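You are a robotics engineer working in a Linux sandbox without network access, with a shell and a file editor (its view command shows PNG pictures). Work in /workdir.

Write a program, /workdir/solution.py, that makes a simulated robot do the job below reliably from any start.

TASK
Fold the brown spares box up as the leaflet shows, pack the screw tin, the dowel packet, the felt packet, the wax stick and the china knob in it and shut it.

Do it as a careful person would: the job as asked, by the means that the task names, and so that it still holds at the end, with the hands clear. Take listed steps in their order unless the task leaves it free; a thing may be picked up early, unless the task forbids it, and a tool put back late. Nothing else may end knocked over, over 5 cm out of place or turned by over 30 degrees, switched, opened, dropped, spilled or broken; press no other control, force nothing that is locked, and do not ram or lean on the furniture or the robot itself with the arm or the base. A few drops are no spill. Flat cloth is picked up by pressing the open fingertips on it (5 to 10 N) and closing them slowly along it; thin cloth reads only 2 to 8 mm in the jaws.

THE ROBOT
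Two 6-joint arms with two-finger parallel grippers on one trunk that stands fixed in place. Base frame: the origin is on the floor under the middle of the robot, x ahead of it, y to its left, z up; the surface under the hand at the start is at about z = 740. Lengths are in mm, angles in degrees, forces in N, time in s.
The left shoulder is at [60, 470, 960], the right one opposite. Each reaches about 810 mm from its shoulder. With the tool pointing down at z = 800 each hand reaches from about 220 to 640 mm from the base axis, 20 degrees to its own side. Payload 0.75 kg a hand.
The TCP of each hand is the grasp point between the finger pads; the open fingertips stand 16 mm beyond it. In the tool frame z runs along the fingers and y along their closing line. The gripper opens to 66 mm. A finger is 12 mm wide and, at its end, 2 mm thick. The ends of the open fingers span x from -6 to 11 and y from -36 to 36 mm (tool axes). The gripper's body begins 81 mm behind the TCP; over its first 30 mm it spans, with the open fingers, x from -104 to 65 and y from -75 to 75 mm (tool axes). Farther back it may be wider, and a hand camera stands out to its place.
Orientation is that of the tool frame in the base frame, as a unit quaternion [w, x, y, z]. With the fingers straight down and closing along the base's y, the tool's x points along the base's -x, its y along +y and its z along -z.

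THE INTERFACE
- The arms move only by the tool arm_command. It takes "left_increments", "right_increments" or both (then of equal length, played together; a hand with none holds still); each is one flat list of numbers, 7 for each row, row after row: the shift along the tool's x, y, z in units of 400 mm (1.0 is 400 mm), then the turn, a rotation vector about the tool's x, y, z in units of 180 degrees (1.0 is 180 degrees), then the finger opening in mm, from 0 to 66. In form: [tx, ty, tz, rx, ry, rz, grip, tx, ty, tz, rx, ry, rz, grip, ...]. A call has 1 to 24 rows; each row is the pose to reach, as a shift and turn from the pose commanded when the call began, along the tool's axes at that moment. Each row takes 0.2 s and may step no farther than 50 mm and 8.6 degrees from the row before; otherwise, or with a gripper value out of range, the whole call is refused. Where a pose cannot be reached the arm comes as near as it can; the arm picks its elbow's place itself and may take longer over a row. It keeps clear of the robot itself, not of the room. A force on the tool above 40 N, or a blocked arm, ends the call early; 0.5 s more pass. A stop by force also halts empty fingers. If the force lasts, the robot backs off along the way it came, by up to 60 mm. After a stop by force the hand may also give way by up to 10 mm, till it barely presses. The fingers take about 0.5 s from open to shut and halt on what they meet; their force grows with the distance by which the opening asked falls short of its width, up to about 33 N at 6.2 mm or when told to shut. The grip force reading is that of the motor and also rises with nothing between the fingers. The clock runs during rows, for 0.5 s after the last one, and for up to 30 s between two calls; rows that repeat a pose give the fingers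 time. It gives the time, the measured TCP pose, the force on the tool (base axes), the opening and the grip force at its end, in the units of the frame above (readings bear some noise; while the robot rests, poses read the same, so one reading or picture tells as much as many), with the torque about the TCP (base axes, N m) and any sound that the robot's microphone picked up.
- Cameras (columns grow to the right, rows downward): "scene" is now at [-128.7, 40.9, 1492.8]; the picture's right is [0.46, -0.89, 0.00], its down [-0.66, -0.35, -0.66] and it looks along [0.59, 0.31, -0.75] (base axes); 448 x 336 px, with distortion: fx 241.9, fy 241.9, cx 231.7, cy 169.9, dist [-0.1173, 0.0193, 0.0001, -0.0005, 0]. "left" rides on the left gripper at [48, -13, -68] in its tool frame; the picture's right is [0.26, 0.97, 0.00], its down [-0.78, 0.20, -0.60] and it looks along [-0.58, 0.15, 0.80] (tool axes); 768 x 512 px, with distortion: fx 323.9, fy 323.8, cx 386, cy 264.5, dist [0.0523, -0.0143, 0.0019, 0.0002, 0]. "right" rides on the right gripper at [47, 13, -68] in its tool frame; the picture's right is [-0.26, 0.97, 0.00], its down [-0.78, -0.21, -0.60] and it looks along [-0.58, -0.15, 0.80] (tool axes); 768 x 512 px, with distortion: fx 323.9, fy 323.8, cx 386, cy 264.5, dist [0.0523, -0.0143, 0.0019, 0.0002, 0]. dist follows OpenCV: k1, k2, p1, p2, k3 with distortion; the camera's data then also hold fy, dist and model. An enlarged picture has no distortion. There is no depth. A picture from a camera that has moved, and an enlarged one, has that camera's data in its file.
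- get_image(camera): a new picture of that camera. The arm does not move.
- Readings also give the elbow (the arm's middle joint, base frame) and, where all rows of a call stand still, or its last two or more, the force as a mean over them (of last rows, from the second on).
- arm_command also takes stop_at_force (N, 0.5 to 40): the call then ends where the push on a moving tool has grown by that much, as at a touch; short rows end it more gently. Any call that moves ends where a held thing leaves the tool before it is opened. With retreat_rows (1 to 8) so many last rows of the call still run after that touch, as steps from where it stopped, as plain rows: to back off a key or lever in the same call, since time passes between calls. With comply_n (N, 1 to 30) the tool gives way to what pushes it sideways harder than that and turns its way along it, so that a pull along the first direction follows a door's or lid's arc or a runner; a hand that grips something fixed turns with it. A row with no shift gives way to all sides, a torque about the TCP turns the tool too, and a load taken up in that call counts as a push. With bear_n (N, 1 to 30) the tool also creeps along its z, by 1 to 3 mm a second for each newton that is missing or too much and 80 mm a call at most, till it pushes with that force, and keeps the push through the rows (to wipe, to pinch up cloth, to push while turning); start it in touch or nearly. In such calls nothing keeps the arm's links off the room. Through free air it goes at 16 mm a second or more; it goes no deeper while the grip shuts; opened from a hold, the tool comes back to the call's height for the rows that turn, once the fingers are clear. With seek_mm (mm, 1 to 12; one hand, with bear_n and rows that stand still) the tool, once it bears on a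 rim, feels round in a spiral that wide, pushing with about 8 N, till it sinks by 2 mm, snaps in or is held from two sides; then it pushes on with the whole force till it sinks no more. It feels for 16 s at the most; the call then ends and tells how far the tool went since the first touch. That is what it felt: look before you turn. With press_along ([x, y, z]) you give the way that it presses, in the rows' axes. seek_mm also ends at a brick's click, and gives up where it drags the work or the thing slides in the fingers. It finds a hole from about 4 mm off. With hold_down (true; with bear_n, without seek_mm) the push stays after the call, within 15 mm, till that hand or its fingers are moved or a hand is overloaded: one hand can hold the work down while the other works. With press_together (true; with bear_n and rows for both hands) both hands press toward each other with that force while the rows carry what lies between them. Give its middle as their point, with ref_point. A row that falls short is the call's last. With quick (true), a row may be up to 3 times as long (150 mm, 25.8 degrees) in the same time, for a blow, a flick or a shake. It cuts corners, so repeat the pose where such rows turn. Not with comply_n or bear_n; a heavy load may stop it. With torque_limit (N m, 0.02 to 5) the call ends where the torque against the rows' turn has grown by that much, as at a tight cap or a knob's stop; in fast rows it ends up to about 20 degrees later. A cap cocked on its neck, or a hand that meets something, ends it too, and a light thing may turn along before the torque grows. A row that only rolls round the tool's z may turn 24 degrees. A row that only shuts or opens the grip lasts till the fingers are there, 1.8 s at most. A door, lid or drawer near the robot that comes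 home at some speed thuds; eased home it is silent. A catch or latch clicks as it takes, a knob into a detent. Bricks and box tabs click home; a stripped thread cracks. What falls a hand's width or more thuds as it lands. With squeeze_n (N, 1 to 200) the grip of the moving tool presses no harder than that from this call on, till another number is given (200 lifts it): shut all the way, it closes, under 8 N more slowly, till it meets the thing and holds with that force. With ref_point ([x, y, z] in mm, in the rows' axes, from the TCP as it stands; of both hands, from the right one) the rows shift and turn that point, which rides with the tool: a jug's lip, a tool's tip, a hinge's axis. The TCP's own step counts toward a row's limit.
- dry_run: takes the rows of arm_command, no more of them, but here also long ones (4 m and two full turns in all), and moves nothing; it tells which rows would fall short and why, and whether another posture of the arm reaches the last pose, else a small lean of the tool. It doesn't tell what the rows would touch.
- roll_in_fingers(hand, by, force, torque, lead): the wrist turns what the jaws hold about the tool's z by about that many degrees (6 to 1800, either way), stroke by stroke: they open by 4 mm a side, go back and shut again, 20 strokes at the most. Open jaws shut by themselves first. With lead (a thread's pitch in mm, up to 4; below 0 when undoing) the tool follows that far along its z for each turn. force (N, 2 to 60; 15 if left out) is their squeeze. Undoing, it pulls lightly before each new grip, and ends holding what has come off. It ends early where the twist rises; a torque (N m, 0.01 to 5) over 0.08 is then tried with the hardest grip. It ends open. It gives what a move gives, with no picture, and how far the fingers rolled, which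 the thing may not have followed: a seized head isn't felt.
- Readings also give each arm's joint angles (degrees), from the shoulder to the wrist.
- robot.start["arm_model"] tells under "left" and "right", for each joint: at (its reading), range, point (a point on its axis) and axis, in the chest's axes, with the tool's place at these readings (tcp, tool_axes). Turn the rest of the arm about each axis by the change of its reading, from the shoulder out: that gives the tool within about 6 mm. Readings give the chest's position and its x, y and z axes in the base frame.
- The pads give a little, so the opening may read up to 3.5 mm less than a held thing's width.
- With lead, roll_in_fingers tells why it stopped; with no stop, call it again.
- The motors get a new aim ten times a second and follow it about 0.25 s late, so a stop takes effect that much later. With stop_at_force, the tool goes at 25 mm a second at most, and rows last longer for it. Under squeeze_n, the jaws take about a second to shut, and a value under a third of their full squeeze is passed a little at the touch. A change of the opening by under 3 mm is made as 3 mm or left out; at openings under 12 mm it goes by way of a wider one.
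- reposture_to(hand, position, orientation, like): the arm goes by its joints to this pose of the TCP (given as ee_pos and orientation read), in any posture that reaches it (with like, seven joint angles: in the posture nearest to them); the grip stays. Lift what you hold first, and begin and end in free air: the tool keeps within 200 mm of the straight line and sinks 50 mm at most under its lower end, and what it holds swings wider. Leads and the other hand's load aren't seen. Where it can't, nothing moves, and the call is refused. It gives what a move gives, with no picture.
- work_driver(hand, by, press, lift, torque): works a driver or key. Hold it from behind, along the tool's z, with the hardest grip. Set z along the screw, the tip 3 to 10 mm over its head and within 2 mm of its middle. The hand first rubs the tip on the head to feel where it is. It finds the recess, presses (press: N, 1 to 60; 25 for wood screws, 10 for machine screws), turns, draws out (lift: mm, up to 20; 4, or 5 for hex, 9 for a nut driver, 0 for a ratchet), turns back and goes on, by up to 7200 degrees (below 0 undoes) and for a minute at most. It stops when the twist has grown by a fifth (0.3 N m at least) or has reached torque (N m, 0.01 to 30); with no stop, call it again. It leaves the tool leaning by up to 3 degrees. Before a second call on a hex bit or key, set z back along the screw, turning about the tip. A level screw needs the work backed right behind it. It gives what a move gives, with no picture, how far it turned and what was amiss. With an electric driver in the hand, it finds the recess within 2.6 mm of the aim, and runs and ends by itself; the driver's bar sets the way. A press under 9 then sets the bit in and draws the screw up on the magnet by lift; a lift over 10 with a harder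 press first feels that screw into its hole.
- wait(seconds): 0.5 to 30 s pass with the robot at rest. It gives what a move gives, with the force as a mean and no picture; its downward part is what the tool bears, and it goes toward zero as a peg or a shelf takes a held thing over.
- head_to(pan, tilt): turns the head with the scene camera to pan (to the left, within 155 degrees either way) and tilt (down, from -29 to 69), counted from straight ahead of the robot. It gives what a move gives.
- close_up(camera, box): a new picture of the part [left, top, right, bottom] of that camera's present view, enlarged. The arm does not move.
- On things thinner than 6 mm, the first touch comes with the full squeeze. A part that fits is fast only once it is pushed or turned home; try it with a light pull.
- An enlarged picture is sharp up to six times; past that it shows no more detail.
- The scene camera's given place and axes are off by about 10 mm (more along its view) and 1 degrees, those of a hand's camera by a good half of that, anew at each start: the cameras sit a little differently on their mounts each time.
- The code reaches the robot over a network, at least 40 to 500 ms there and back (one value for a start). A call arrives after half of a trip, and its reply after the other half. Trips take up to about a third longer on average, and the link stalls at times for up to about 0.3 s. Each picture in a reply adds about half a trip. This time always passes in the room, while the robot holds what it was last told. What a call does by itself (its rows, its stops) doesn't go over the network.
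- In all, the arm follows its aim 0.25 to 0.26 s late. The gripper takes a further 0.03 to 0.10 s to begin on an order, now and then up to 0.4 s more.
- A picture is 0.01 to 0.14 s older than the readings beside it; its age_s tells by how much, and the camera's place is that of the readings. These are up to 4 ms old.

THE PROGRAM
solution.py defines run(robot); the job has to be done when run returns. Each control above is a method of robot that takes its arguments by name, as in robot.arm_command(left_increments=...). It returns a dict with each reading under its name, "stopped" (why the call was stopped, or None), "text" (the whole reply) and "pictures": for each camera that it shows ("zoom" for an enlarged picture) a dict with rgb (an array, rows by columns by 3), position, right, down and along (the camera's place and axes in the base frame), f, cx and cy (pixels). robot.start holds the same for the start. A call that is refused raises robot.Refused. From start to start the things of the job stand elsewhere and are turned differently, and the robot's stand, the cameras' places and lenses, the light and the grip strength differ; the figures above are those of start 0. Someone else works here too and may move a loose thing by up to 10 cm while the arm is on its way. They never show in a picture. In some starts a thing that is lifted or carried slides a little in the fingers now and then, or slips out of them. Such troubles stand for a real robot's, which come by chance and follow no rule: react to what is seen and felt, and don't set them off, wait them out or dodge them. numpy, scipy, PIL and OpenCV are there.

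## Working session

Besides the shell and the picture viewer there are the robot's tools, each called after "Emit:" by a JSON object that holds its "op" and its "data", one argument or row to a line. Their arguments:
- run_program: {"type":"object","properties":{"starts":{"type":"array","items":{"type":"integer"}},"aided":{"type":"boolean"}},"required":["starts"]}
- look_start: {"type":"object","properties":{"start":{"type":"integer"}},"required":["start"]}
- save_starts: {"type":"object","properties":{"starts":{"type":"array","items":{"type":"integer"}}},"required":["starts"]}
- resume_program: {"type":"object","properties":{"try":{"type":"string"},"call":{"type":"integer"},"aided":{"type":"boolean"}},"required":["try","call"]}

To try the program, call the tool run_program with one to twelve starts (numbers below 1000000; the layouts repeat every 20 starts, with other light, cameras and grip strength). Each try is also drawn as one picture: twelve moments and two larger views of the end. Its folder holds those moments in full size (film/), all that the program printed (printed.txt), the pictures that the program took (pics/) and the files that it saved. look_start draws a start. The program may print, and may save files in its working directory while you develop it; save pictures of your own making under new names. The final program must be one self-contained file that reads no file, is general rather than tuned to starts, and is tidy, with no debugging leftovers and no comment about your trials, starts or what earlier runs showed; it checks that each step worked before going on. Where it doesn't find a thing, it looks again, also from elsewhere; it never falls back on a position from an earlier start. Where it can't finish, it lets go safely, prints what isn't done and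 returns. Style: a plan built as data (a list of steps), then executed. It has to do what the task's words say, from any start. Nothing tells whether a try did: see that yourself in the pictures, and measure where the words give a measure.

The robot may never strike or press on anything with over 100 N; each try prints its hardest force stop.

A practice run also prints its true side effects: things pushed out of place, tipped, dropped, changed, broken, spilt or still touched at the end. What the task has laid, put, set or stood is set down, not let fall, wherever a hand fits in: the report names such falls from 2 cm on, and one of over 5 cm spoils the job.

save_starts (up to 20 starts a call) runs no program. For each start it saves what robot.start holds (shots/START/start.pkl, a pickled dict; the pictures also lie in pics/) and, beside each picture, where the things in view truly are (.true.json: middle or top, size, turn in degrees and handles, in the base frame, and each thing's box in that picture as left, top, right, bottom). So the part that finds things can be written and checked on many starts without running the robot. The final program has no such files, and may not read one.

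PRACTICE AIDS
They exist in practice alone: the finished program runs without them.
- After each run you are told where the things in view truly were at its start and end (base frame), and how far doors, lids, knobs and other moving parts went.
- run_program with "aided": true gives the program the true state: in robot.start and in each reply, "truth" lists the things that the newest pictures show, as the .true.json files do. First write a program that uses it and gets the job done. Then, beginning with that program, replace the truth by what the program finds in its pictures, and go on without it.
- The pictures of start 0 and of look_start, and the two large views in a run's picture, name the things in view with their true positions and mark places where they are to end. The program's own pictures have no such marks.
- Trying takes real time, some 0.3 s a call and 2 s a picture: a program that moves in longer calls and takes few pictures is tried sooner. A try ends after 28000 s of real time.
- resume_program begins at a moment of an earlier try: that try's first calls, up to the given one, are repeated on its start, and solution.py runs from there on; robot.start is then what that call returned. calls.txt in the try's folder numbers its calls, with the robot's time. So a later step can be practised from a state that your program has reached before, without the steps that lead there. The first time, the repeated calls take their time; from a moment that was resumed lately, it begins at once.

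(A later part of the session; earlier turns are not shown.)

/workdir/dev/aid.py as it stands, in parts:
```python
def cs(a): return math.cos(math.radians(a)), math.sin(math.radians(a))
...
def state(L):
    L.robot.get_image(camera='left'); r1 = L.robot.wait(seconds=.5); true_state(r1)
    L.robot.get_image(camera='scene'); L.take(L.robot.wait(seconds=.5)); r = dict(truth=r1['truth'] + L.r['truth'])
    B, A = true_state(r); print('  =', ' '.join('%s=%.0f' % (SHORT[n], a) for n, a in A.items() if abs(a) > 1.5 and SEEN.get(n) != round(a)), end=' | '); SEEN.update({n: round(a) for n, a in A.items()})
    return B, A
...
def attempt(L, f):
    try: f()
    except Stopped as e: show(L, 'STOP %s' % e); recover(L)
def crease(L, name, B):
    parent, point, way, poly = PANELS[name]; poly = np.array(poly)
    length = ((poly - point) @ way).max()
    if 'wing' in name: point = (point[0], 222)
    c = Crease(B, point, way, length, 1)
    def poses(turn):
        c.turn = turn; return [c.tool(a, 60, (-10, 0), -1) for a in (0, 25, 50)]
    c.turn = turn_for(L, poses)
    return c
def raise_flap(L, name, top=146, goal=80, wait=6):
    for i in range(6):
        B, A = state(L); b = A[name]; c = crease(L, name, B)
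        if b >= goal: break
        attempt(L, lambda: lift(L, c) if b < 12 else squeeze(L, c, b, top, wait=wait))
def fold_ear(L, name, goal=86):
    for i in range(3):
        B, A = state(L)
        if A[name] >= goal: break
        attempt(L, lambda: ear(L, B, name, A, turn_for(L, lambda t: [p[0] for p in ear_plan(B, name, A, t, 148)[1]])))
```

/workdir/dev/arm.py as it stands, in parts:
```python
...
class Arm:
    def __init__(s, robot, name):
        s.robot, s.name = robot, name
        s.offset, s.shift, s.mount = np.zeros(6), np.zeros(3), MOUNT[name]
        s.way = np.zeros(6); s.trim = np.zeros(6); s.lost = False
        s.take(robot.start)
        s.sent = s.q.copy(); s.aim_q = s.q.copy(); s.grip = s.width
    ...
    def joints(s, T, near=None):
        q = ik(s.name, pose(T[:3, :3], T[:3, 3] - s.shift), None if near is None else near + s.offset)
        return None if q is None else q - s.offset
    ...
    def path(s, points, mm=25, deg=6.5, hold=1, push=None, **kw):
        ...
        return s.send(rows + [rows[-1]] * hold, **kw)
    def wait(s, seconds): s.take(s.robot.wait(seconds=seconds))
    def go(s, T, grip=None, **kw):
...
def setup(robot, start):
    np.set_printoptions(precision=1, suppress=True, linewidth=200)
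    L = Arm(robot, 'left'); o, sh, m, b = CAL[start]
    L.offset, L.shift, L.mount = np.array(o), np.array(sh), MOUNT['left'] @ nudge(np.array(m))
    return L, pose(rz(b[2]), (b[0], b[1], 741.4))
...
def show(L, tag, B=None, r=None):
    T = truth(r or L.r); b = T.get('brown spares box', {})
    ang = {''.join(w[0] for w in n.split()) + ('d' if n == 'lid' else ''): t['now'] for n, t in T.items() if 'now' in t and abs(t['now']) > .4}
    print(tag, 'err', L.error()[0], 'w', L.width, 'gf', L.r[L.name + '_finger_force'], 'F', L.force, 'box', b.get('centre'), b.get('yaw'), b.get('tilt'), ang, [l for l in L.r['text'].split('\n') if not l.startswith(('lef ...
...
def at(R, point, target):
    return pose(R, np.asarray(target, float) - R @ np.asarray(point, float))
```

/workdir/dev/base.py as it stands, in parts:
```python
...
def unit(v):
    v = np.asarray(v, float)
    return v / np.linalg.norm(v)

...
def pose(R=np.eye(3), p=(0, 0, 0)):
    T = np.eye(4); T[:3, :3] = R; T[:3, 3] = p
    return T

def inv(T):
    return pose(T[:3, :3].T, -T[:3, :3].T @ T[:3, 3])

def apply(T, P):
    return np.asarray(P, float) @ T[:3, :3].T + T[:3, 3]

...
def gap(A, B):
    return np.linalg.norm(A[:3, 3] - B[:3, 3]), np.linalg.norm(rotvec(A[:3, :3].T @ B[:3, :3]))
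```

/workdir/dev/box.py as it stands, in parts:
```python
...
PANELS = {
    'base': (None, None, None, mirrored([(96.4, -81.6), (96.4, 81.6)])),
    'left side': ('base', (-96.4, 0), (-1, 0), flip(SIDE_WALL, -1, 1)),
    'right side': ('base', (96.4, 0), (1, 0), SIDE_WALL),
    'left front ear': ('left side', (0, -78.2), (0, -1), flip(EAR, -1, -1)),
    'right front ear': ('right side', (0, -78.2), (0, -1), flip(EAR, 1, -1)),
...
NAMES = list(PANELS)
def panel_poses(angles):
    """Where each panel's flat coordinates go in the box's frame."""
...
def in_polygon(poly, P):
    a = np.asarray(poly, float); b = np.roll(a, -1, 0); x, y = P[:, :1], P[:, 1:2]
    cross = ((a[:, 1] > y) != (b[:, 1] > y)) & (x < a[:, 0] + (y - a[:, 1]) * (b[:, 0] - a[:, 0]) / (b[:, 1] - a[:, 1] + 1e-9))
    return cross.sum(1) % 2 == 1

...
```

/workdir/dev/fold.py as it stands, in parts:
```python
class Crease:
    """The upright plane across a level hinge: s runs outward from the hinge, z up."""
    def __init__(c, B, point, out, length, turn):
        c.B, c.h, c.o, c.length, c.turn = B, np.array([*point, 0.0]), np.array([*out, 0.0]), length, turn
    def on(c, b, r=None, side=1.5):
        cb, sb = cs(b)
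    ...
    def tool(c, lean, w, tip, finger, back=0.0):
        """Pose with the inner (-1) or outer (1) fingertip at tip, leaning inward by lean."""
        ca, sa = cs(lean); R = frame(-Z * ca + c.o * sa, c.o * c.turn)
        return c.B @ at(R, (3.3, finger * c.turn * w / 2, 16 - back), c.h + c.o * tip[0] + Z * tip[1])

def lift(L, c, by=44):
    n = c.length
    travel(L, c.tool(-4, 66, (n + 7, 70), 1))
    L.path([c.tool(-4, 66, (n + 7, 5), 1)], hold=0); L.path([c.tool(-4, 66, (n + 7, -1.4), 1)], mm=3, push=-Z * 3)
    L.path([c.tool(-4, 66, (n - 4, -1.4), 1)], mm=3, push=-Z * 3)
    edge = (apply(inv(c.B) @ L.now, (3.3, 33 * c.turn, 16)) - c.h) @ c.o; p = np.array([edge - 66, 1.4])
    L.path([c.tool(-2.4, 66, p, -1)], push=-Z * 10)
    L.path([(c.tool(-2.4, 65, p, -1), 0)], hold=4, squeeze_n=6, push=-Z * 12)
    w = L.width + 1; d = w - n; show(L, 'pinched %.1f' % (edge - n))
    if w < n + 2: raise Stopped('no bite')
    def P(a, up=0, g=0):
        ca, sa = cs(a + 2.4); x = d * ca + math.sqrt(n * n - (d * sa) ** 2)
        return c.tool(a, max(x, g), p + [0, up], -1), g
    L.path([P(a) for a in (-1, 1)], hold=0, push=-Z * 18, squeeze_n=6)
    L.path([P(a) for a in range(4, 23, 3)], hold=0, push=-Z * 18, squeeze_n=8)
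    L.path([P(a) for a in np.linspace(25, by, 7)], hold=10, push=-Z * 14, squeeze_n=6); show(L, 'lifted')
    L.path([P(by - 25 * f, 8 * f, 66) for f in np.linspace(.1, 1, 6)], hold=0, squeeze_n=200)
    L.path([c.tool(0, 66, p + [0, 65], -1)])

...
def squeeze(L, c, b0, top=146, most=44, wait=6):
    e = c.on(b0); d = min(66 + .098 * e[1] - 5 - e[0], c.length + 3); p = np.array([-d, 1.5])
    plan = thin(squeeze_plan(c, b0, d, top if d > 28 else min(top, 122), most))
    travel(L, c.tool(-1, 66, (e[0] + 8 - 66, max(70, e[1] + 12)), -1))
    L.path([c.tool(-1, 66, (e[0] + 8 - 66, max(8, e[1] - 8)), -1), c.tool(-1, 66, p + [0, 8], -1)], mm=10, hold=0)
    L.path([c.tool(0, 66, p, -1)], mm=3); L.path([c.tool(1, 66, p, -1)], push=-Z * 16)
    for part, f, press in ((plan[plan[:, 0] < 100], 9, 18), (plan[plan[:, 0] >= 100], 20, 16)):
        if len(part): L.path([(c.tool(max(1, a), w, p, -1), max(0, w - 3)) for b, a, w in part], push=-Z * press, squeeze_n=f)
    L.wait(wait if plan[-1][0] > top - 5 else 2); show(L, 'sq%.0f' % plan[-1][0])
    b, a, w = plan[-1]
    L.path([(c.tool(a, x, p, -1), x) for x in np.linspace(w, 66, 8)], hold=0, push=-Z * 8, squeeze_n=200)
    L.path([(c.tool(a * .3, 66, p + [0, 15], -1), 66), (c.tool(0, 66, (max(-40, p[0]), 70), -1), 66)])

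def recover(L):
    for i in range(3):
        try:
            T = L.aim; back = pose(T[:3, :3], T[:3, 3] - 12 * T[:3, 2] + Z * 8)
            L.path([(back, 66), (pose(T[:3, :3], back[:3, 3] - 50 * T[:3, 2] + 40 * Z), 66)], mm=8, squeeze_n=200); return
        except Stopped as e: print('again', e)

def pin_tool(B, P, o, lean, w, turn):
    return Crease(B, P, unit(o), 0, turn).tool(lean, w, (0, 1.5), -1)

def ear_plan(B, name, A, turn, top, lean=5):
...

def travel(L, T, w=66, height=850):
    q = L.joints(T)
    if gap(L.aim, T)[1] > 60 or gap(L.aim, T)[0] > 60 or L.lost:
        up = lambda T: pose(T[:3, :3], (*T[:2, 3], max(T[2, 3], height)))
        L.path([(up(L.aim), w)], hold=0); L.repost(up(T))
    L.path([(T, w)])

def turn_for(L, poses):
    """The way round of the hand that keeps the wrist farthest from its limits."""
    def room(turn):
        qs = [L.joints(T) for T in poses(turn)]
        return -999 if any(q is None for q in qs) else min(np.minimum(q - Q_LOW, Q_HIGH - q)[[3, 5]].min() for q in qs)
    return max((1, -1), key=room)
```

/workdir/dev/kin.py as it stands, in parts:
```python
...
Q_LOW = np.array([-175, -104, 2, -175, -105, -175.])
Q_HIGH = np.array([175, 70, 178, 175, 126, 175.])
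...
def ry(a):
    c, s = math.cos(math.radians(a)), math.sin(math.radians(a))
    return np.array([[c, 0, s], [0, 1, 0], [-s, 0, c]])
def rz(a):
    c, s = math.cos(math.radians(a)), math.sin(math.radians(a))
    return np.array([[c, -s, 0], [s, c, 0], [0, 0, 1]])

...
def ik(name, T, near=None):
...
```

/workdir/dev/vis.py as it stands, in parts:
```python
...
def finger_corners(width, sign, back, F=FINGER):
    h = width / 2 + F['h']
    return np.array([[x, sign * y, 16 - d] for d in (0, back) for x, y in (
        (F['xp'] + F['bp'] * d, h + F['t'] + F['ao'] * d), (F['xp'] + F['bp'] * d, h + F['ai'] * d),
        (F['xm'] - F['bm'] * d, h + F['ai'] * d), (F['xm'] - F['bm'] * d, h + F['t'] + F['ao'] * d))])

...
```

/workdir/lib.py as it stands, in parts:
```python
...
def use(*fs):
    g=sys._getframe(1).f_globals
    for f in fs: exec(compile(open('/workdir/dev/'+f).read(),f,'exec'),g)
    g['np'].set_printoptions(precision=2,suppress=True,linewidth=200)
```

```bash
cd /workdir; grep -n "get_image" runs/032_start1/calls.txt | awk -F'[: ]' '{printf "%s ",$2}'; python3 - <<'E'
s=open('dev/fold.py').read()
s=s.replace("def lift(L, c, by=44):","def lift(L, c, by=33):")
s=s.replace('''    L.path([P(a) for a in range(4, 23, 3)], hold=0, push=-Z * 18, squeeze_n=8)
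    L.path([P(a) for a in np.linspace(25, by, 7)], hold=10, push=-Z * 14, squeeze_n=6); show(L, 'lifted')''','''    bear(L, [P(a) for a in np.arange(3, by + .1, 3)], 18, squeeze_n=8); L.wait(2); show(L, 'lifted')''')
s=s.replace('''    for part, f, press in ((plan[plan[:, 0] < 100], 9, 18), (plan[plan[:, 0] >= 100], 20, 16)):
        if len(part): L.path([(c.tool(max(1, a), w, p, -1), max(0, w - 3)) for b, a, w in part], push=-Z * press, squeeze_n=f)
''','''    for part, f, press in ((plan[plan[:, 0] < 100], 9, 20), (plan[plan[:, 0] >= 100], 20, 20)):
        bear(L, [(c.tool(max(1, a), w - 2, p, -1), max(0, w - 3)) for b, a, w in part], press, squeeze_n=f)
''')
s=s.replace('def lift(L','''def bear(L, points, force, **kw):
    """Runs through the points pressing down, and corrects the press by what is felt on the way."""
    for i in range(0, len(points), 3):
        L.path(points[i:i + 3], hold=0, push=-Z * (force + L.extra), **kw)
        L.extra = np.clip(L.extra + .6 * (force - L.force[2]), -10, 12)

def lift(L''')
s=s.replace("def travel(L, T, w=66, height=850):\n    q = L.joints(T)\n","def travel(L, T, w=66, height=850):\n    L.extra = 0.0\n")
a=s.index('def pin_tool'); b=s.index('def travel')
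s=s[:a]+'''def ear_plan(B, name, A, top=148, lean=2, tilt=14):
    side, (_, v0), (_, sv), poly = PANELS[name]; su = np.sign(poly[0][0]); e0 = A[name]; turn = su * sv
    H = np.array([su * 96.4, v0]); S = inv(B @ panel_poses(A)[side])
    polar = lambda r, e: H + r * np.array([-su * cs(e)[1], sv * cs(e)[0]])
    P = polar(73, min(e0 + 45, 100)); out = []
    for phi in np.arange(e0 - 16, 170, 2.0):
        o = polar(np.interp(phi - e0, (20, 60), (46, 40)), phi) - P; w = np.linalg.norm(o)
        if w > 66 and out and phi > e0 + 40: break
        w = min(w, 66); R = Crease(np.eye(4), P, unit(o), 0, turn).tool(lean, w, (0, 0), -1)[:3, :3] @ ry(tilt)
        T = B @ at(R, (-1.7, -turn * w / 2, 16), (*P, 1.5))
        F = apply(S @ T, np.concatenate([finger_corners(w, turn, d)[4:] for d in range(2, 66, 3)]))
        r = np.hypot(F[:, 2], F[:, 1] - v0); e = np.degrees(np.arctan2(F[:, 2], sv * (F[:, 1] - v0)) + 1.4 / r)
        ok = in_polygon(poly, np.column_stack([F[:, 0], v0 + sv * r])); k = np.argmax(np.where(ok, e, -99))
        out.append((T, w, e[k], abs(F[k, 0]) - 96.4))
        if e[k] >= top: break
    return turn, out

def ear(L, B, name, A, top=148, wait=5, press=22):
    turn, plan = ear_plan(B, name, A, top); keep = [plan[0]]
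    for row in plan[1:]:
        if abs(row[1] - keep[-1][1]) >= 3.1 or gap(row[0], keep[-1][0])[1] > 5: keep.append(row)
    keep.append(plan[-1]); T, w = plan[0][:2]; o = T[:3, 1] * turn * [1, 1, 0]
    mv = lambda T, d: pose(T[:3, :3], T[:3, 3] + d)
    travel(L, mv(T, Z * 70 + o * 9), w)
    L.path([mv(T, Z * 40 + o * 9), mv(T, Z * 8)], mm=10, hold=0); L.path([T], mm=3)
    L.path([T], push=-Z * press)
    for i in range(0, len(keep), 6):
        bear(L, [r[:2] for r in keep[i:i + 6]], press); show(L, 'e%.0f' % keep[i:i + 6][-1][2])
    L.wait(wait)
    back = [r[:2] for r in keep[::-1] if r[2] > .6 * plan[-1][2] - 15]
    L.path(back, push=-Z * 8, hold=0)
    L.path([mv(back[-1][0], Z * 75)])

'''+s[b:]
open('dev/fold.py','w').write(s)
s=open('dev/aid.py').read()
s=s.replace("ear(L, B, name, A, turn_for(L, lambda t: [p[0] for p in ear_plan(B, name, A, t, 148)[1]]))","ear(L, B, name, A)")
s=s.replace("def fold_ear(L, name, goal=86):\n    for i in range(3):","def fold_ear(L, name, goal=86, tries=2):\n    for i in range(tries):")
open('dev/aid.py','w').write(s)
E
cat > dev/e1.py <<'E'
def run(robot):
    L,B=setup(robot,1); L.lost=True
    fold_ear(L,'left front ear',tries=1)
    state(L)
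E
./b.sh base.py kin.py vis.py box.py arm.py aid.py fold.py e1.py;  python3 - <<'E'
from lib import *; use('base.py','kin.py','vis.py','box.py','arm.py','aid.py','fold.py')
B=pose(rz(6),(443,397,741.5)); print()
for n in NAMES[3:7]:
  for e0 in (0,75):
    A={'left side':88,'right side':88,n:e0}
    turn,plan=ear_plan(B,n,A); 
    if n==NAMES[3]: print([(round(w),round(e),round(z)) for T,w,e,z in plan[::4]+plan[-1:]], 'x dir',plan[8][0][:3,0])
    print(n,e0,[ik('left',p[0])[3:].round() for p in (plan[0],plan[-1])])
E
```

```text
2 4 19 21 31 33 44 46 57 59 70 72 74 76 91 93 103 105 116 118 133 135 148 150 152 154 167 169 180 182 193 195 
[(65, -13, 9), (58, -6, 8), (52, 14, 53), (46, 41, 52), (40, 60, 52), (35, 78, 53), (32, 104, 52), (30, 108, 52), (31, 108, 52), (34, 105, 46), (38, 105, 43), (42, 106, 41), (46, 113, 53), (52, 122, 53), (57, 128, 50), (63, 135, 51), (65, 138, 51)] x dir [ 0.   -0.97  0.24]
left front ear 0 [array([25., 33., 94.]), array([ 9., 56., 35.])]
[(49, 77, 52), (43, 101, 52), (37, 119, 52), (32, 138, 53), (30, 149, 53)] x dir [ 0.72 -0.65  0.24]
left front ear 75 [array([ 16.,  20., 152.]), array([ 24.,  25., 123.])]
right front ear 0 [array([ 16.,  43., 108.]), array([ -12.,   31., -154.])]
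right front ear 75 [array([16., 56., 51.]), array([19., 49., 65.])]
left back ear 0 [array([-23.,  36., -58.]), array([-0., 50., -9.])]
left back ear 75 [array([-31.,  25., -98.]), array([-27.,  32., -82.])]
right back ear 0 [array([-20.,  44., -77.]), array([  -4.,   23., -161.])]
right back ear 75 [array([-11.,  58., -26.]), array([-15.,  54., -39.])]
```

```bash
cd /workdir; sed -i 's/turn = su \* sv/turn = -su * sv/' dev/fold.py; ./b.sh base.py kin.py vis.py box.py arm.py aid.py fold.py e1.py;  python3 - <<'E'
from lib import *; use('base.py','kin.py','vis.py','box.py','arm.py','aid.py','fold.py')
B=pose(rz(6),(443,397,741.5)); print()
for n in NAMES[3:7]:
  for e0 in (0,75):
    A={'left side':88,'right side':88,n:e0}
    turn,plan=ear_plan(B,n,A); 
    if n==NAMES[3]: print([(round(w),round(e),round(z)) for T,w,e,z in plan[::4]+plan[-1:]])
    print(n,e0,[ik('left',p[0])[3:].round() for p in (plan[0],plan[-1])])
E
```

```text
[(65, -13, 25), (58, -6, 8), (52, 4, 8), (46, 15, 7), (40, 25, 7), (35, 36, 6), (32, 46, 6), (30, 55, 6), (31, 76, 53), (34, 90, 53), (38, 99, 53), (42, 196, 53), (42, 196, 53)]
left front ear 0 [array([-12.,  53., -44.]), array([-25.,  33., -99.])]
[(49, 64, 7), (43, 75, 6), (37, 85, 6), (32, 95, 6), (28, 105, 6), (28, 115, 53), (30, 134, 53), (33, 145, 53), (36, 150, 53)]
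left front ear 75 [array([ -1.,  59., -11.]), array([-17.,  48., -56.])]
right front ear 0 [array([-13.,  69., -45.]), array([ 0., 74.,  9.])]
right front ear 75 [array([-20.,  40., -92.]), array([-14.,  59., -41.])]
left back ear 0 [array([25., 34., 63.]), array([ 30.,  15., 128.])]
left back ear 75 [array([10., 49., 34.]), array([27., 32., 80.])]
right back ear 0 [array([18., 50., 63.]), array([ 7., 63., 13.])]
right back ear 75 [array([ 18.,  25., 122.]), array([20., 45., 62.])]
```

Emit:
{"op": "resume_program", "data": {
  "try": "032_start1",
  "call": 147,
  "aided": true
}}

```text
start 1: the program ran to its end; ended at 297 s after 25 calls; force stops 0; side effects: none; picture: runs/033_start1/film.png
truly, at the start (base frame, mm): brown spares box middle [451.0, 396.0, 741.0], turned 6.0 degrees; screw tin middle [453.0, 96.0, 753.0], turned -96.0 degrees; brown spares box inside top [451.0, 397.0, 743.0], turned 6.0 degrees; dowel packet middle [359.0, 80.0, 753.0], turned -90.0 degrees; felt packet middle [442.0, 12.0, 752.0], turned -104.0 degrees; wax stick middle [347.0, -35.0, 752.0], turned -101.0 degrees; china knob middle [437.0, -66.0, 756.0], turned -96.0 degrees; flat grey tray middle [399.0, 18.0, 745.0], turned -96.0 degrees; brown spares box inner wall middle [469.0, 226.0, 741.0], turned to -0.0 degrees (shut 90.0, open 0.0); brown spares box left front ear middle [339.0, 276.0, 741.0], turned to -0.0 degrees (shut 90.0, open 0.0); brown spares box wall top middle [466.0, 256.0, 741.0], turned to -0.0 degrees (shut 90.0, open 0.0); brown spares box left side middle [328.0, 383.0, 741.0], turned to 0.0 degrees (shut 90.0, open 0.0); brown spares box front wall middle [463.0, 287.0, 741.0], turned to -0.0 degrees (shut 90.0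, open 0.0); brown spares box left back ear middle [317.0, 490.0, 741.0], turned to 0.0 degrees (shut 90.0, open 0.0)
truly, at the end (base frame, mm): brown spares box middle [442.0, 405.0, 742.0], turned 2.0 degrees; screw tin middle [453.0, 96.0, 753.0], turned -96.0 degrees; brown spares box inside top [442.0, 407.0, 743.0], turned 2.0 degrees; dowel packet middle [359.0, 80.0, 753.0], turned -90.0 degrees; felt packet middle [442.0, 12.0, 752.0], turned -104.0 degrees; wax stick middle [347.0, -35.0, 752.0], turned -101.0 degrees; china knob middle [437.0, -66.0, 756.0], turned -96.0 degrees; brown spares box left front ear middle [370.0, 311.0, 774.0], turned to 61.8 degrees (shut 90.0, open 0.0); brown spares box wall top middle [447.0, 265.0, 741.0], turned to 0.5 degrees (shut 90.0, open 0.0); brown spares box front wall middle [446.0, 296.0, 742.0], turned to -0.7 degrees (shut 90.0, open 0.0); brown spares box inner wall middle [448.0, 235.0, 742.0], turned to 0.2 degrees (shut 90.0, open 0.0); brown spares box left side middle [341.0, 402.0, 769.0], turned to 79.6 degrees (shut 90.0, open 0.0); brown spares box right front ear middle [548.0, 301.0, 769.0], turned to -1.3 degrees (shut 90.0, open 0.0); brown spares box right side middle [543.0, 409.0, 769.0], turned to 80.7 degrees (shut 90.0, open 0.0); brown spares box left back ear middle [337.0, 509.0, 768.0], turned to -0.6 degrees (shut 90.0, open 0.0); brown spares box back wall middle [439.0, 515.0, 742.0], turned to 0.2 degrees (shut 90.0, open 0.0)
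truly, parts that move: brown spares box inner wall turns from 90 (shut) to 0 (open) degrees: -0 at the start, -0 to 0.2 on the way, 0.2 at the end; brown spares box left front ear turns from 90 (shut) to 0 (open) degrees: -0 at the start, -6.9 to 109.8 on the way, 61.8 at the end; brown spares box wall top turns from 90 (shut) to 0 (open) degrees: -0 at the start, -0 to 0.6 on the way, 0.5 at the end; brown spares box left side turns from 90 (shut) to 0 (open) degrees: 0 at the start, 0 to 138 on the way, 79.6 at the end; brown spares box front wall turns from 90 (shut) to 0 (open) degrees: -0 at the start, -0.7 to 0.1 on the way, -0.7 at the end; brown spares box left back ear turns from 90 (shut) to 0 (open) degrees: 0 at the start, -6.9 to 0 on the way, -0.6 at the end; brown spares box back wall turns from 90 (shut) to 0 (open) degrees: -0 at the start, -0 to 0.2 on the way, 0.2 at the end; brown spares box right side turns from 90 (shut) to 0 (open) degrees: 0 at the start, 0 to 136.6 on the way, 80.7 at the end
  = ls=80 rs=81 | e17 e [-1  0  0] w49 g0 F [-3  0 20] B 439 397 6  ls=85 rs=81 lfe=12 
e54 e [-2  1  0] w32 g0 F [-4  2 25] B 438 398 5  ls=84 lfe=51 
e100 e [-1  0  0] w37 g0 F [ 0  0 23] B 438 398 5  ls=91 lfe=97 
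e149 e [ 0 -4  0] w49 g0 F [ 4 -7 19] B 442 401 3  lfe=108 
  = lfe=62 |
```

```bash
cd /workdir; python3 - <<'E'
s=open('dev/fold.py').read()
s=s.replace("def ear_plan(B, name, A, top=148, lean=2, tilt=14):","def ear_plan(B, name, A, top=150, lean=2):")
s=s.replace("P = polar(73, min(e0 + 45, 100)); out = []","gamma = min(e0 + 50, 105); P = polar(70, gamma); out = []")
s=s.replace("o = polar(np.interp(phi - e0, (20, 60), (46, 40)), phi) - P; w = np.linalg.norm(o)","o = polar(np.interp(phi - gamma, (10, 50), (46, 44)), phi) - P; w = np.linalg.norm(o); tilt = np.interp(phi, (52, 80), (14, 0))")
s=s.replace("out.append((T, w, e[k], abs(F[k, 0]) - 96.4))","out.append((T, w, e[k], abs(F[k, 0]) - 96.4, r[k]))")
open('dev/fold.py','w').write(s)
E
cat > dev/e1.py <<'E'
def run(robot):
    L,B=setup(robot,1); L.lost=True
    for n in NAMES[3:5]: fold_ear(L,n,tries=1)
    for n in NAMES[5:7]: fold_ear(L,n,tries=2)
    state(L)
E
sed -i "s/        bear(L, \[r\[:2\] for r in keep\[i:i + 6\]\], press); show(L, 'e%.0f' % keep\[i:i + 6\]\[-1\]\[2\])/        bear(L, [r[:2] for r in keep[i:i + 6]], press)/; s/^    L.wait(wait)$/    L.wait(wait); show(L, 'ear%.0f' % plan[-1][2])/" dev/fold.py
./b.sh base.py kin.py vis.py box.py arm.py aid.py fold.py e1.py;  python3 - <<'E'
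from lib import *; use('base.py','kin.py','vis.py','box.py','arm.py','aid.py','fold.py')
B=pose(rz(6),(443,397,741.5)); print()
for n in NAMES[3:4]:
  for e0 in (0,78):
    A={'left side':88,'right side':88,n:e0}
    turn,plan=ear_plan(B,n,A); 
    print([(round(w),round(e),round(z),round(r)) for T,w,e,z,r in plan[::4]+plan[-1:]])
E
```

```text
[(66, -12, 25, 59), (60, -5, 24, 59), (54, 2, 8, 36), (47, 12, 7, 36), (41, 23, 7, 37), (35, 33, 7, 38), (30, 44, 6, 40), (26, 54, 6, 42), (24, 65, 53, 27), (25, 86, 52, 35), (28, 97, 51, 45), (33, 101, 47, 54), (38, 114, 53, 25), (44, 126, 53, 29), (51, 136, 53, 33), (57, 141, 50, 37), (63, 149, 51, 40), (64, 150, 51, 41)]
[(48, 66, 6, 36), (42, 77, 5, 36), (36, 93, 52, 30), (30, 108, 52, 33), (26, 120, 51, 38), (24, 140, 52, 28), (25, 150, 52, 40), (26, 150, 49, 45)]
```

Emit:
{"op": "resume_program", "data": {
  "try": "032_start1",
  "call": 147,
  "aided": true
}}

```text
start 1: the program ran to its end; ended at 480 s after 136 calls; force stops 0; side effects: none; picture: runs/034_start1/film.png
truly, at the start (base frame, mm): brown spares box middle [451.0, 396.0, 741.0], turned 6.0 degrees; screw tin middle [453.0, 96.0, 753.0], turned -96.0 degrees; brown spares box inside top [451.0, 397.0, 743.0], turned 6.0 degrees; dowel packet middle [359.0, 80.0, 753.0], turned -90.0 degrees; felt packet middle [442.0, 12.0, 752.0], turned -104.0 degrees; wax stick middle [347.0, -35.0, 752.0], turned -101.0 degrees; china knob middle [437.0, -66.0, 756.0], turned -96.0 degrees; flat grey tray middle [399.0, 18.0, 745.0], turned -96.0 degrees; brown spares box inner wall middle [469.0, 226.0, 741.0], turned to -0.0 degrees (shut 90.0, open 0.0); brown spares box left front ear middle [339.0, 276.0, 741.0], turned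 to -0.0 degrees (shut 90.0, open 0.0); brown spares box wall top middle [466.0, 256.0, 741.0], turned to -0.0 degrees (shut 90.0, open 0.0); brown spares box left side middle [328.0, 383.0, 741.0], turned to 0.0 degrees (shut 90.0, open 0.0); brown spares box front wall middle [463.0, 287.0, 741.0], turned to -0.0 degrees (shut 90.0, open 0.0); brown spares box left back ear middle [317.0, 490.0, 741.0], turned to 0.0 degrees (shut 90.0, open 0.0)
truly, at the end (base frame, mm): brown spares box middle [455.0, 393.0, 742.0], turned 2.0 degrees; screw tin middle [453.0, 96.0, 753.0], turned -96.0 degrees; brown spares box inside top [455.0, 395.0, 743.0], turned 2.0 degrees; dowel packet middle [359.0, 80.0, 753.0], turned -90.0 degrees; felt packet middle [442.0, 12.0, 752.0], turned -104.0 degrees; wax stick middle [347.0, -35.0, 752.0], turned -101.0 degrees; china knob middle [437.0, -66.0, 756.0], turned -96.0 degrees; brown spares box right back ear middle [531.0, 474.0, 778.0], turned to 90.6 degrees (shut 90.0, open 0.0); brown spares box back wall middle [450.0, 502.0, 742.0], turned to 0.0 degrees (shut 90.0, open 0.0); brown spares box right side middle [561.0, 397.0, 767.0], turned to 68.1 degrees (shut 90.0, open 0.0); brown spares box lid middle [446.0, 606.0, 741.0], turned to -0.0 degrees (shut 90.0, open 0.0); brown spares box right front ear middle [538.0, 314.0, 778.0], turned to 82.4 degrees (shut 90.0, open 0.0); brown spares box right lid wing middle [559.0, 614.0, 742.0], turned to 0.1 degrees (shut 90.0, open 0.0); brown spares box left back ear middle [329.0, 496.0, 752.0], turned to -1.2 degrees (shut 90.0, open 0.0); brown spares box left side middle [333.0, 388.0, 753.0], turned to 23.7 degrees (shut 90.0, open 0.0); brown spares box front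 wall middle [459.0, 284.0, 742.0], turned to 0.0 degrees (shut 90.0, open 0.0)
truly, parts that move: brown spares box inner wall turns from 90 (shut) to 0 (open) degrees: -0 at the start, -0 to -0 on the way, -0 at the end; brown spares box left front ear turns from 90 (shut) to 0 (open) degrees: -0 at the start, -0.6 to 139.8 on the way, 81.8 at the end; brown spares box wall top turns from 90 (shut) to 0 (open) degrees: -0 at the start, -0 to 0.4 on the way, 0.4 at the end; brown spares box left side turns from 90 (shut) to 0 (open) degrees: 0 at the start, 0 to 90.7 on the way, 23.7 at the end; brown spares box front wall turns from 90 (shut) to 0 (open) degrees: -0 at the start, -0 to 0.1 on the way, 0 at the end; brown spares box left back ear turns from 90 (shut) to 0 (open) degrees: 0 at the start, -1.6 to 0 on the way, -1.2 at the end; brown spares box right side turns from 90 (shut) to 0 (open) degrees: 81 at the start, 68.1 to 91.9 on the way, 68.1 at the end; brown spares box right front ear turns from 90 (shut) to 0 (open) degrees: -1.3 at the start, -1.3 to 140.6 on the way, 82.4 at the end
  = ls=80 rs=81 | ear146 e [0 0 0] w64 g0 F [ 0 -3 20] B 438 396 5  ls=78 rs=81 lfe=140 
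  = ls=68 lfe=82 | ear145 e [-1  0  0] w65 g0 F [ 0 -1 20] B 437 398 5  ls=68 rs=76 lfe=82 rfe=141 
  = rs=68 rfe=83 | ear137 e [-3  2  0] w64 g1 F [ 1  3 22] B 472 402 4  ls=23 rs=68 rfe=83 
  = ls=23 lbe=-2 | ear134 e [-2  2 -1] w65 g1 F [ 0  2 26] B 456 399 2   
  = ls=24 | ear137 e [-3  1 -1] w64 g0 F [-1  0 22] B 454 395 2  ls=24 rs=76 rfe=82 rbe=141 
  = rs=70 rfe=82 rbe=82 | ear148 e [-4  0  0] w40 g0 F [-1  1 27] B 447 393 2  rs=69 rbe=152 
  = rs=68 rbe=91 |
```

```bash
cd /workdir; grep -n "get_image" runs/034_start1/calls.txt | awk -F'[: ]' '{printf "%s ",$2}'; python3 - <<'E'
s=open('dev/fold.py').read()
s=s.replace("gamma = min(e0 + 50, 105); P","room = min(1, (64.5 - 53 * max(0, cs(A[side])[0])) / 70); gamma = min(e0 + min(50, math.degrees(math.asin(room))), 105); P")
s=s.replace("    for phi in np.arange(e0 - 16, 170, 2.0):\n","    for phi in np.arange(e0 - 40, 170, 2.0):\n")
s=s.replace("        if w > 66 and out and phi > e0 + 40: break\n","        if w > 66 and phi > gamma: break\n        if w > 67.5: continue\n")
s=s.replace("def __init__(c, B, point, out, length, turn):\n","def __init__(c, B, point, out, length, turn):\n        c.deepest = length + 3\n")
s=s.replace("c.length + 3); p = np.array([-d, 1.5])","c.deepest); p = np.array([-d, 1.5])")
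open('dev/fold.py','w').write(s)
s=open('dev/aid.py').read()
s=s.replace("    c = Crease(B, point, way, length, 1)\n","""    if name == 'inner wall': point, length = (0, -140), 56.8
    if name == 'front wall': length = 60.5
    c = Crease(B, point, way, length, 1)
    if name == 'inner wall': c.deepest = 40
""")
s=s.replace("    c.turn = turn_for(L, poses)\n","    c.turn = turn_for(L, poses)\n    if way[1]: c.h += 10 * inv(B)[:3, :3] @ c.tool(0, 0, (0, 0), 1)[:3, 0]\n")
s=s.replace("b = A[name]; c =","b = A[name] + (A['wall top'] if name == 'inner wall' else 3 * (name == 'front wall')); c =")
s=s.replace("def raise_flap(L, name, top=146, goal=80, wait=6):\n    for i in range(6):","def raise_flap(L, name, top=146, goal=80, wait=6, tries=6):\n    for i in range(tries):")
open('dev/aid.py','w').write(s)
E
cat > dev/e1.py <<'E'
def run(robot):
    L,B=setup(robot,1); L.lost=True
    for n in NAMES[3:5]: fold_ear(L,n,78,tries=2)
    for n in NAMES[5:7]: fold_ear(L,n,88,tries=3)
    raise_flap(L,'inner wall',150,80)
    raise_flap(L,'front wall',96,54,tries=4)
    state(L)
E
./b.sh base.py kin.py vis.py box.py arm.py aid.py fold.py e1.py
```

```text
2 4 19 21 31 33 44 46 57 59 70 72 74 76 91 93 103 105 116 118 133 135 148 150 171 173 194 196 217 219 238 240 261 263 280 282 
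```

Emit:
{"op": "resume_program", "data": {
  "try": "032_start1",
  "call": 147,
  "aided": true
}}

```text
start 1: the program ran to its end; ended at 406 s after 132 calls; force stops 0; side effects: spares back is still touched; spares left back ear is still touched; picture: runs/035_start1/film.png
truly, at the start (base frame, mm): brown spares box middle [451.0, 396.0, 741.0], turned 6.0 degrees; screw tin middle [453.0, 96.0, 753.0], turned -96.0 degrees; brown spares box inside top [451.0, 397.0, 743.0], turned 6.0 degrees; dowel packet middle [359.0, 80.0, 753.0], turned -90.0 degrees; felt packet middle [442.0, 12.0, 752.0], turned -104.0 degrees; wax stick middle [347.0, -35.0, 752.0], turned -101.0 degrees; china knob middle [437.0, -66.0, 756.0], turned -96.0 degrees; flat grey tray middle [399.0, 18.0, 745.0], turned -96.0 degrees; brown spares box inner wall middle [469.0, 226.0, 741.0], turned to -0.0 degrees (shut 90.0, open 0.0); brown spares box left front ear middle [339.0, 276.0, 741.0], turned to -0.0 degrees (shut 90.0, open 0.0); brown spares box wall top middle [466.0, 256.0, 741.0], turned to -0.0 degrees (shut 90.0, open 0.0); brown spares box left side middle [328.0, 383.0, 741.0], turned to 0.0 degrees (shut 90.0, open 0.0); brown spares box front wall middle [463.0, 287.0, 741.0], turned to -0.0 degrees (shut 90.0, open 0.0); brown spares box left back ear middle [317.0, 490.0, 741.0], turned to 0.0 degrees (shut 90.0, open 0.0)
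truly, at the end (base frame, mm): brown spares box middle [432.0, 402.0, 742.0], turned 6.0 degrees; screw tin middle [453.0, 96.0, 753.0], turned -96.0 degrees; brown spares box inside top [432.0, 403.0, 743.0], turned 6.0 degrees; dowel packet middle [359.0, 80.0, 753.0], turned -90.0 degrees; felt packet middle [442.0, 12.0, 752.0], turned -104.0 degrees; wax stick middle [347.0, -35.0, 752.0], turned -101.0 degrees; china knob middle [437.0, -66.0, 756.0], turned -96.0 degrees; brown spares box back wall middle [421.0, 510.0, 741.0], turned to -0.0 degrees (shut 90.0, open 0.0); brown spares box left back ear middle [353.0, 457.0, 771.0], turned to 120.1 degrees (shut 90.0, open 0.0); brown spares box lid middle [411.0, 614.0, 742.0], turned to 0.2 degrees (shut 90.0, open 0.0); brown spares box left side middle [334.0, 392.0, 769.0], turned to 85.3 degrees (shut 90.0, open 0.0); brown spares box left lid wing middle [298.0, 606.0, 742.0], turned to 0.2 degrees (shut 90.0, open 0.0); brown spares box right back ear middle [528.0, 520.0, 767.0], turned to -1.2 degrees (shut 90.0, open 0.0); brown spares box right side middle [539.0, 412.0, 767.0], turned to 68.6 degrees (shut 90.0, open 0.0); brown spares box left front ear middle [371.0, 313.0, 771.0], turned to 82.3 degrees (shut 90.0, open 0.0); brown spares box right lid wing middle [523.0, 629.0, 742.0], turned to 0.0 degrees (shut 90.0, open 0.0)
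truly, parts that move: brown spares box inner wall turns from 90 (shut) to 0 (open) degrees: -0 at the start, -0 to -0 on the way, -0 at the end; brown spares box left front ear turns from 90 (shut) to 0 (open) degrees: -0 at the start, -0.6 to 140.2 on the way, 82.3 at the end; brown spares box wall top turns from 90 (shut) to 0 (open) degrees: -0 at the start, -0 to 0.4 on the way, 0.4 at the end; brown spares box left side turns from 90 (shut) to 0 (open) degrees: 0 at the start, 0 to 92 on the way, 85.3 at the end; brown spares box front wall turns from 90 (shut) to 0 (open) degrees: -0 at the start, -0 to 0.1 on the way, -0 at the end; brown spares box left back ear turns from 90 (shut) to 0 (open) degrees: 0 at the start, -0.6 to 120.6 on the way, 120.1 at the end; brown spares box right side turns from 90 (shut) to 0 (open) degrees: 81 at the start, 68.6 to 91.8 on the way, 68.6 at the end; brown spares box right front ear turns from 90 (shut) to 0 (open) degrees: -1.3 at the start, -1.3 to 140.3 on the way, 82.5 at the end
 6.4  37.  175.3] e [-3  1  0] w50 g0 F [-2  2 20] B 432 402 6   
again out of reach [ -8.5  19.7 126.5   6.5  35.4 175.1]
again out of reach [ -8.5  19.7 126.5   6.5  35.4 175.1]
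again out of reach [ -8.5  19.7 126.5   6.5  35.4 175.1]
  =  | STOP out of reach [ -8.5  18.1 126.4   6.4  37.  175.3] e [-3  1  0] w50 g0 F [-2  1 20] B 432 402 6   
again out of reach [ -8.5  19.7 126.5   6.5  35.4 175.1]
again out of reach [ -8.5  19.7 126.5   6.5  35.4 175.1]
again out of reach [ -8.5  19.7 126.5   6.5  35.4 175.1]
  =  | STOP out of reach [ -8.5  18.1 126.4   6.4  37.  175.3] e [-3  1  0] w50 g0 F [-3  2 21] B 432 402 6   
again out of reach [ -8.5  19.7 126.5   6.5  35.4 175.1]
again out of reach [ -8.5  19.7 126.5   6.5  35.4 175.1]
again out of reach [ -8.5  19.7 126.5   6.5  35.4 175.1]
  =  | STOP out of reach [ -8.5  18.1 126.4   6.4  37.  175.3] e [-3  1  0] w50 g0 F [-2  2 21] B 432 402 6   
again out of reach [ -8.5  19.7 126.5   6.5  35.4 175.1]
again out of reach [ -8.5  19.7 126.5   6.5  35.4 175.1]
again out of reach [ -8.5  19.7 126.5   6.5  35.4 175.1]
  =  | STOP out of reach [ -8.5  18.1 126.4   6.4  37.  175.3] e [-3  1  0] w50 g0 F [-2  3 21] B 432 402 6   
again out of reach [ -8.5  19.7 126.5   6.5  35.4 175.1]
again out of reach [ -8.5  19.7 126.5   6.5  35.4 175.1]
again out of reach [ -8.5  19.7 126.5   6.5  35.4 175.1]
  =  | STOP out of reach [ -8.5  18.1 126.4   6.4  37.  175.3] e [-3  1  0] w50 g0 F [-2  2 22] B 432 402 6   
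again out of reach [ -8.5  19.7 126.5   6.5  35.4 175.1]
again out of reach [ -8.5  19.7 126.5   6.5  35.4 175.1]
again out of reach [ -8.5  19.7 126.5   6.5  35.4 175.1]
  =  | STOP out of reach [ -8.5  18.1 126.4   6.4  37.  175.3] e [-3  1  0] w50 g0 F [-2  2 21] B 432 402 6   
again out of reach [ -8.5  19.7 126.5   6.5  35.4 175.1]
again out of reach [ -8.5  19.7 126.5   6.5  35.4 175.1]
again out of reach [ -8.5  19.7 126.5   6.5  35.4 175.1]
  =  | STOP out of reach [ -8.5  18.1 126.4   6.4  37.  175.3] e [-3  1  0] w50 g0 F [-2  1 21] B 432 402 6   
again out of reach [ -8.5  19.7 126.5   6.5  35.4 175.1]
again out of reach [ -8.5  19.7 126.5   6.5  35.4 175.1]
again out of reach [ -8.5  19.7 126.5   6.5  35.4 175.1]
  =  | STOP out of reach [ -8.5  18.1 126.4   6.4  37.  175.3] e [-3  1  0] w50 g0 F [-1  1 21] B 432 402 6   
again out of reach [ -8.5  19.7 126.5   6.5  35.4 175.1]
again out of reach [ -8.5  19.7 126.5   6.5  35.4 175.1]
again out of reach [ -8.5  19.7 126.5   6.5  35.4 175.1]
  =  |
```

```bash
cd /workdir; python3 - <<'E'
s=open('dev/fold.py').read()
s=s.replace("    turn, plan = ear_plan(B, name, A, top); keep","    turn, plan = ear_plan(B, name, A, top)\n    while len(plan) > 1 and not L.reaches(plan[-1][0], 6): plan.pop()\n    keep")
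open('dev/fold.py','w').write(s)
s=open('dev/arm.py').read()
s=s.replace("    def wait(s","    def reaches(s, T, margin=3):\n        q = s.joints(T)\n        return q is not None and (q > Q_LOW + margin).all() and (q < Q_HIGH - margin).all() and q[5] * s.joints(T)[5] > -1e4\n    def wait(s")
s=s.replace(" and q[5] * s.joints(T)[5] > -1e4","")
open('dev/arm.py','w').write(s)
s=open('dev/fold.py').read()
s=s.replace("    while len(plan) > 1 and not L.reaches(plan[-1][0], 6): plan.pop()\n","    plan = plan[:([L.reaches(r[0], 6) for r in plan] + [False]).index(False)]\n")
open('dev/fold.py','w').write(s)
s=open('dev/aid.py').read()
s=s.replace("show(L, 'STOP %s' % e); recover(L)","\n        show(L, 'STOP %s' % str(e).replace('(left hand)', '')[11:64]); recover(L); STOPS.append(e)\n        if len(STOPS) > 3: raise SystemExit\nSTOPS = []")
open('dev/aid.py','w').write(s)
E
cat > dev/e1.py <<'E'
def run(robot):
    L,B=setup(robot,1); L.lost=True
    for n in NAMES[5:7]: fold_ear(L,n,88,tries=3)
    raise_flap(L,'inner wall',150,80)
    raise_flap(L,'front wall',96,54,tries=4)
    state(L)
E
./b.sh base.py kin.py vis.py box.py arm.py aid.py fold.py e1.py; cat > calls.sh <<'E'
#!/bin/bash
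# numbers of the calls just before each look of a run
cd /workdir; d=${1:-$(ls -d runs/* | sort | tail -1)}; echo $d; awk '/get_image/{n++; if(n%2) printf "%d ", $1-1}' $d/calls.txt; echo
E
chmod +x calls.sh; ./calls.sh
```

```text
runs/035_start1
1 18 30 43 56 69 73 90 102 115 132 147 170 174 197 201 219 223 227 231 235 239 243 247 251 255 259 263 267 271 275 
```

Emit:
{"op": "resume_program", "data": {
  "try": "034_start1",
  "call": 193,
  "aided": true
}}

```text
start 1: the program ran to its end; ended at 708 s after 244 calls; force stops 0; side effects: none; picture: runs/036_start1/film.png
truly, at the start (base frame, mm): brown spares box middle [451.0, 396.0, 741.0], turned 6.0 degrees; screw tin middle [453.0, 96.0, 753.0], turned -96.0 degrees; brown spares box inside top [451.0, 397.0, 743.0], turned 6.0 degrees; dowel packet middle [359.0, 80.0, 753.0], turned -90.0 degrees; felt packet middle [442.0, 12.0, 752.0], turned -104.0 degrees; wax stick middle [347.0, -35.0, 752.0], turned -101.0 degrees; china knob middle [437.0, -66.0, 756.0], turned -96.0 degrees; flat grey tray middle [399.0, 18.0, 745.0], turned -96.0 degrees; brown spares box inner wall middle [469.0, 226.0, 741.0], turned to -0.0 degrees (shut 90.0, open 0.0); brown spares box left front ear middle [339.0, 276.0, 741.0], turned to -0.0 degrees (shut 90.0, open 0.0); brown spares box wall top middle [466.0, 256.0, 741.0], turned to -0.0 degrees (shut 90.0, open 0.0); brown spares box left side middle [328.0, 383.0, 741.0], turned to 0.0 degrees (shut 90.0, open 0.0); brown spares box front wall middle [463.0, 287.0, 741.0], turned to -0.0 degrees (shut 90.0, open 0.0); brown spares box left back ear middle [317.0, 490.0, 741.0], turned to 0.0 degrees (shut 90.0, open 0.0)
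truly, at the end (base frame, mm): brown spares box middle [422.0, 431.0, 742.0], turned 4.0 degrees; screw tin middle [453.0, 96.0, 753.0], turned -96.0 degrees; brown spares box inside top [422.0, 433.0, 743.0], turned 4.0 degrees; dowel packet middle [359.0, 80.0, 753.0], turned -90.0 degrees; felt packet middle [442.0, 12.0, 752.0], turned -104.0 degrees; wax stick middle [347.0, -35.0, 752.0], turned -101.0 degrees; china knob middle [437.0, -66.0, 756.0], turned -96.0 degrees; brown spares box left front ear middle [348.0, 343.0, 779.0], turned to 81.5 degrees (shut 90.0, open 0.0); brown spares box inner wall middle [435.0, 262.0, 748.0], turned to 9.5 degrees (shut 90.0, open 0.0); brown spares box wall top middle [433.0, 291.0, 742.0], turned to 4.8 degrees (shut 90.0, open 0.0); brown spares box front wall middle [431.0, 322.0, 742.0], turned to -0.9 degrees (shut 90.0, open 0.0); brown spares box right front ear middle [508.0, 355.0, 779.0], turned to 82.1 degrees (shut 90.0, open 0.0); brown spares box left side middle [315.0, 423.0, 767.0], turned to 67.0 degrees (shut 90.0, open 0.0); brown spares box right side middle [529.0, 439.0, 767.0], turned to 67.9 degrees (shut 90.0, open 0.0); brown spares box left back ear middle [336.0, 504.0, 778.0], turned to 88.1 degrees (shut 90.0, open 0.0); brown spares box right back ear middle [496.0, 516.0, 778.0], turned to 89.4 degrees (shut 90.0, open 0.0)
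truly, parts that move: brown spares box inner wall turns from 90 (shut) to 0 (open) degrees: -0 at the start, -0.3 to 55.5 on the way, 9.5 at the end; brown spares box left front ear turns from 90 (shut) to 0 (open) degrees: -0 at the start, -0.6 to 139.8 on the way, 81.5 at the end; brown spares box wall top turns from 90 (shut) to 0 (open) degrees: -0 at the start, -0 to 18.9 on the way, 4.8 at the end; brown spares box left side turns from 90 (shut) to 0 (open) degrees: 0 at the start, 0 to 92 on the way, 67 at the end; brown spares box front wall turns from 90 (shut) to 0 (open) degrees: -0 at the start, -3.1 to 0.1 on the way, -0.9 at the end; brown spares box left back ear turns from 90 (shut) to 0 (open) degrees: 0 at the start, -0.6 to 149.1 on the way, 88.1 at the end; brown spares box right side turns from 90 (shut) to 0 (open) degrees: 81 at the start, 67.9 to 92 on the way, 67.9 at the end; brown spares box right front ear turns from 90 (shut) to 0 (open) degrees: -1.3 at the start, -1.3 to 140.6 on the way, 82.1 at the end
  = ls=68 rs=68 lfe=82 rfe=83 | ear106 e [-3  0  0] w38 g0 F [ 1  1 16] B 432 402 6  ls=92 rs=68 lfe=82 rfe=83 lbe=105 
  = ls=79 lbe=60 | ear148 e [-1  0  0] w29 g0 F [ 0  2 19] B 430 402 6  ls=75 lbe=145 
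  = ls=68 lbe=86 | ear149 e [-1  0  0] w41 g0 F [-1  0 23] B 426 403 6  ls=67 lbe=149 
  = ls=67 rfe=82 lbe=89 | ear130 e [-2  1 -1] w64 g0 F [ 2  1 22] B 423 401 5  rs=79 rfe=82 lbe=89 rbe=133 
  = rs=73 rbe=78 | ear149 e [-3  1  0] w39 g0 F [ 2  1 24] B 416 398 5  rs=70 rbe=152 
  = rs=68 rbe=90 |   =  | pinched 5.2 e [-1 -1  0] w63 g4 F [ 2  0 13] B 423 396 6  rs=68 rbe=90 
lifted e [ -9   7 -16] w0 g0 F [ 2 -1  6] B 422 382 5  lbe=88 
  = lbe=88 | pinched 6.2 e [-1  0  0] w63 g5 F [-1  2 17] B 425 399 5   
lifted e [ -9   6 -16] w0 g17 F [ 3 -3  8] B 425 386 4   
  =  | pinched 5.8 e [-1  0  0] w60 g5 F [ 1  0 16] B 428 402 4   
lifted e [-1 -1  0] w56 g7 F [ 2 -4 15] B 428 402 4  wt=17 iw=19 
  = wt=2 iw=5 | pinched 5.6 e [-1  3  0] w59 g6 F [ 0  2 20] B 428 404 4  wt=2 iw=5 
lifted e [-1 -1  0] w55 g7 F [ 1 -2 17] B 428 405 4  wt=18 iw=27 
  = wt=4 iw=9 | STOP row 3 : the held thing left the tool; the commanded p e [0 0 0] w54 g1 F [0 0 3] B 428 407 4  rbe=89 iw=39 
  = rbe=89 wt=5 iw=16 | sq71 e [-1 -1  1] w53 g4 F [ 1 -4 20] B 428 408 4  wt=16 iw=56 
  = wt=7 iw=28 | pinched 5.1 e [ 2 -7  2] w47 g2 F [ 3 -5 14] B 427 413 4  fw=-2 
STOP  e [ 2 -7  2] w47 g2 F [ 3 -5 14] B 427 413 4   
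  = wt=5 iw=11 | pinched 4.9 e [ 1 -6  2] w48 g2 F [ 2 -4 15] B 424 420 4   
STOP  e [ 1 -6  2] w48 g2 F [ 2 -4 15] B 424 420 4   
  = iw=10 | pinched 5.4 e [ 1 -7  2] w47 g2 F [ 2 -6 15] B 424 427 4  wt=2 
STOP  e [ 1 -7  2] w47 g2 F [ 2 -6 15] B 424 427 4
```

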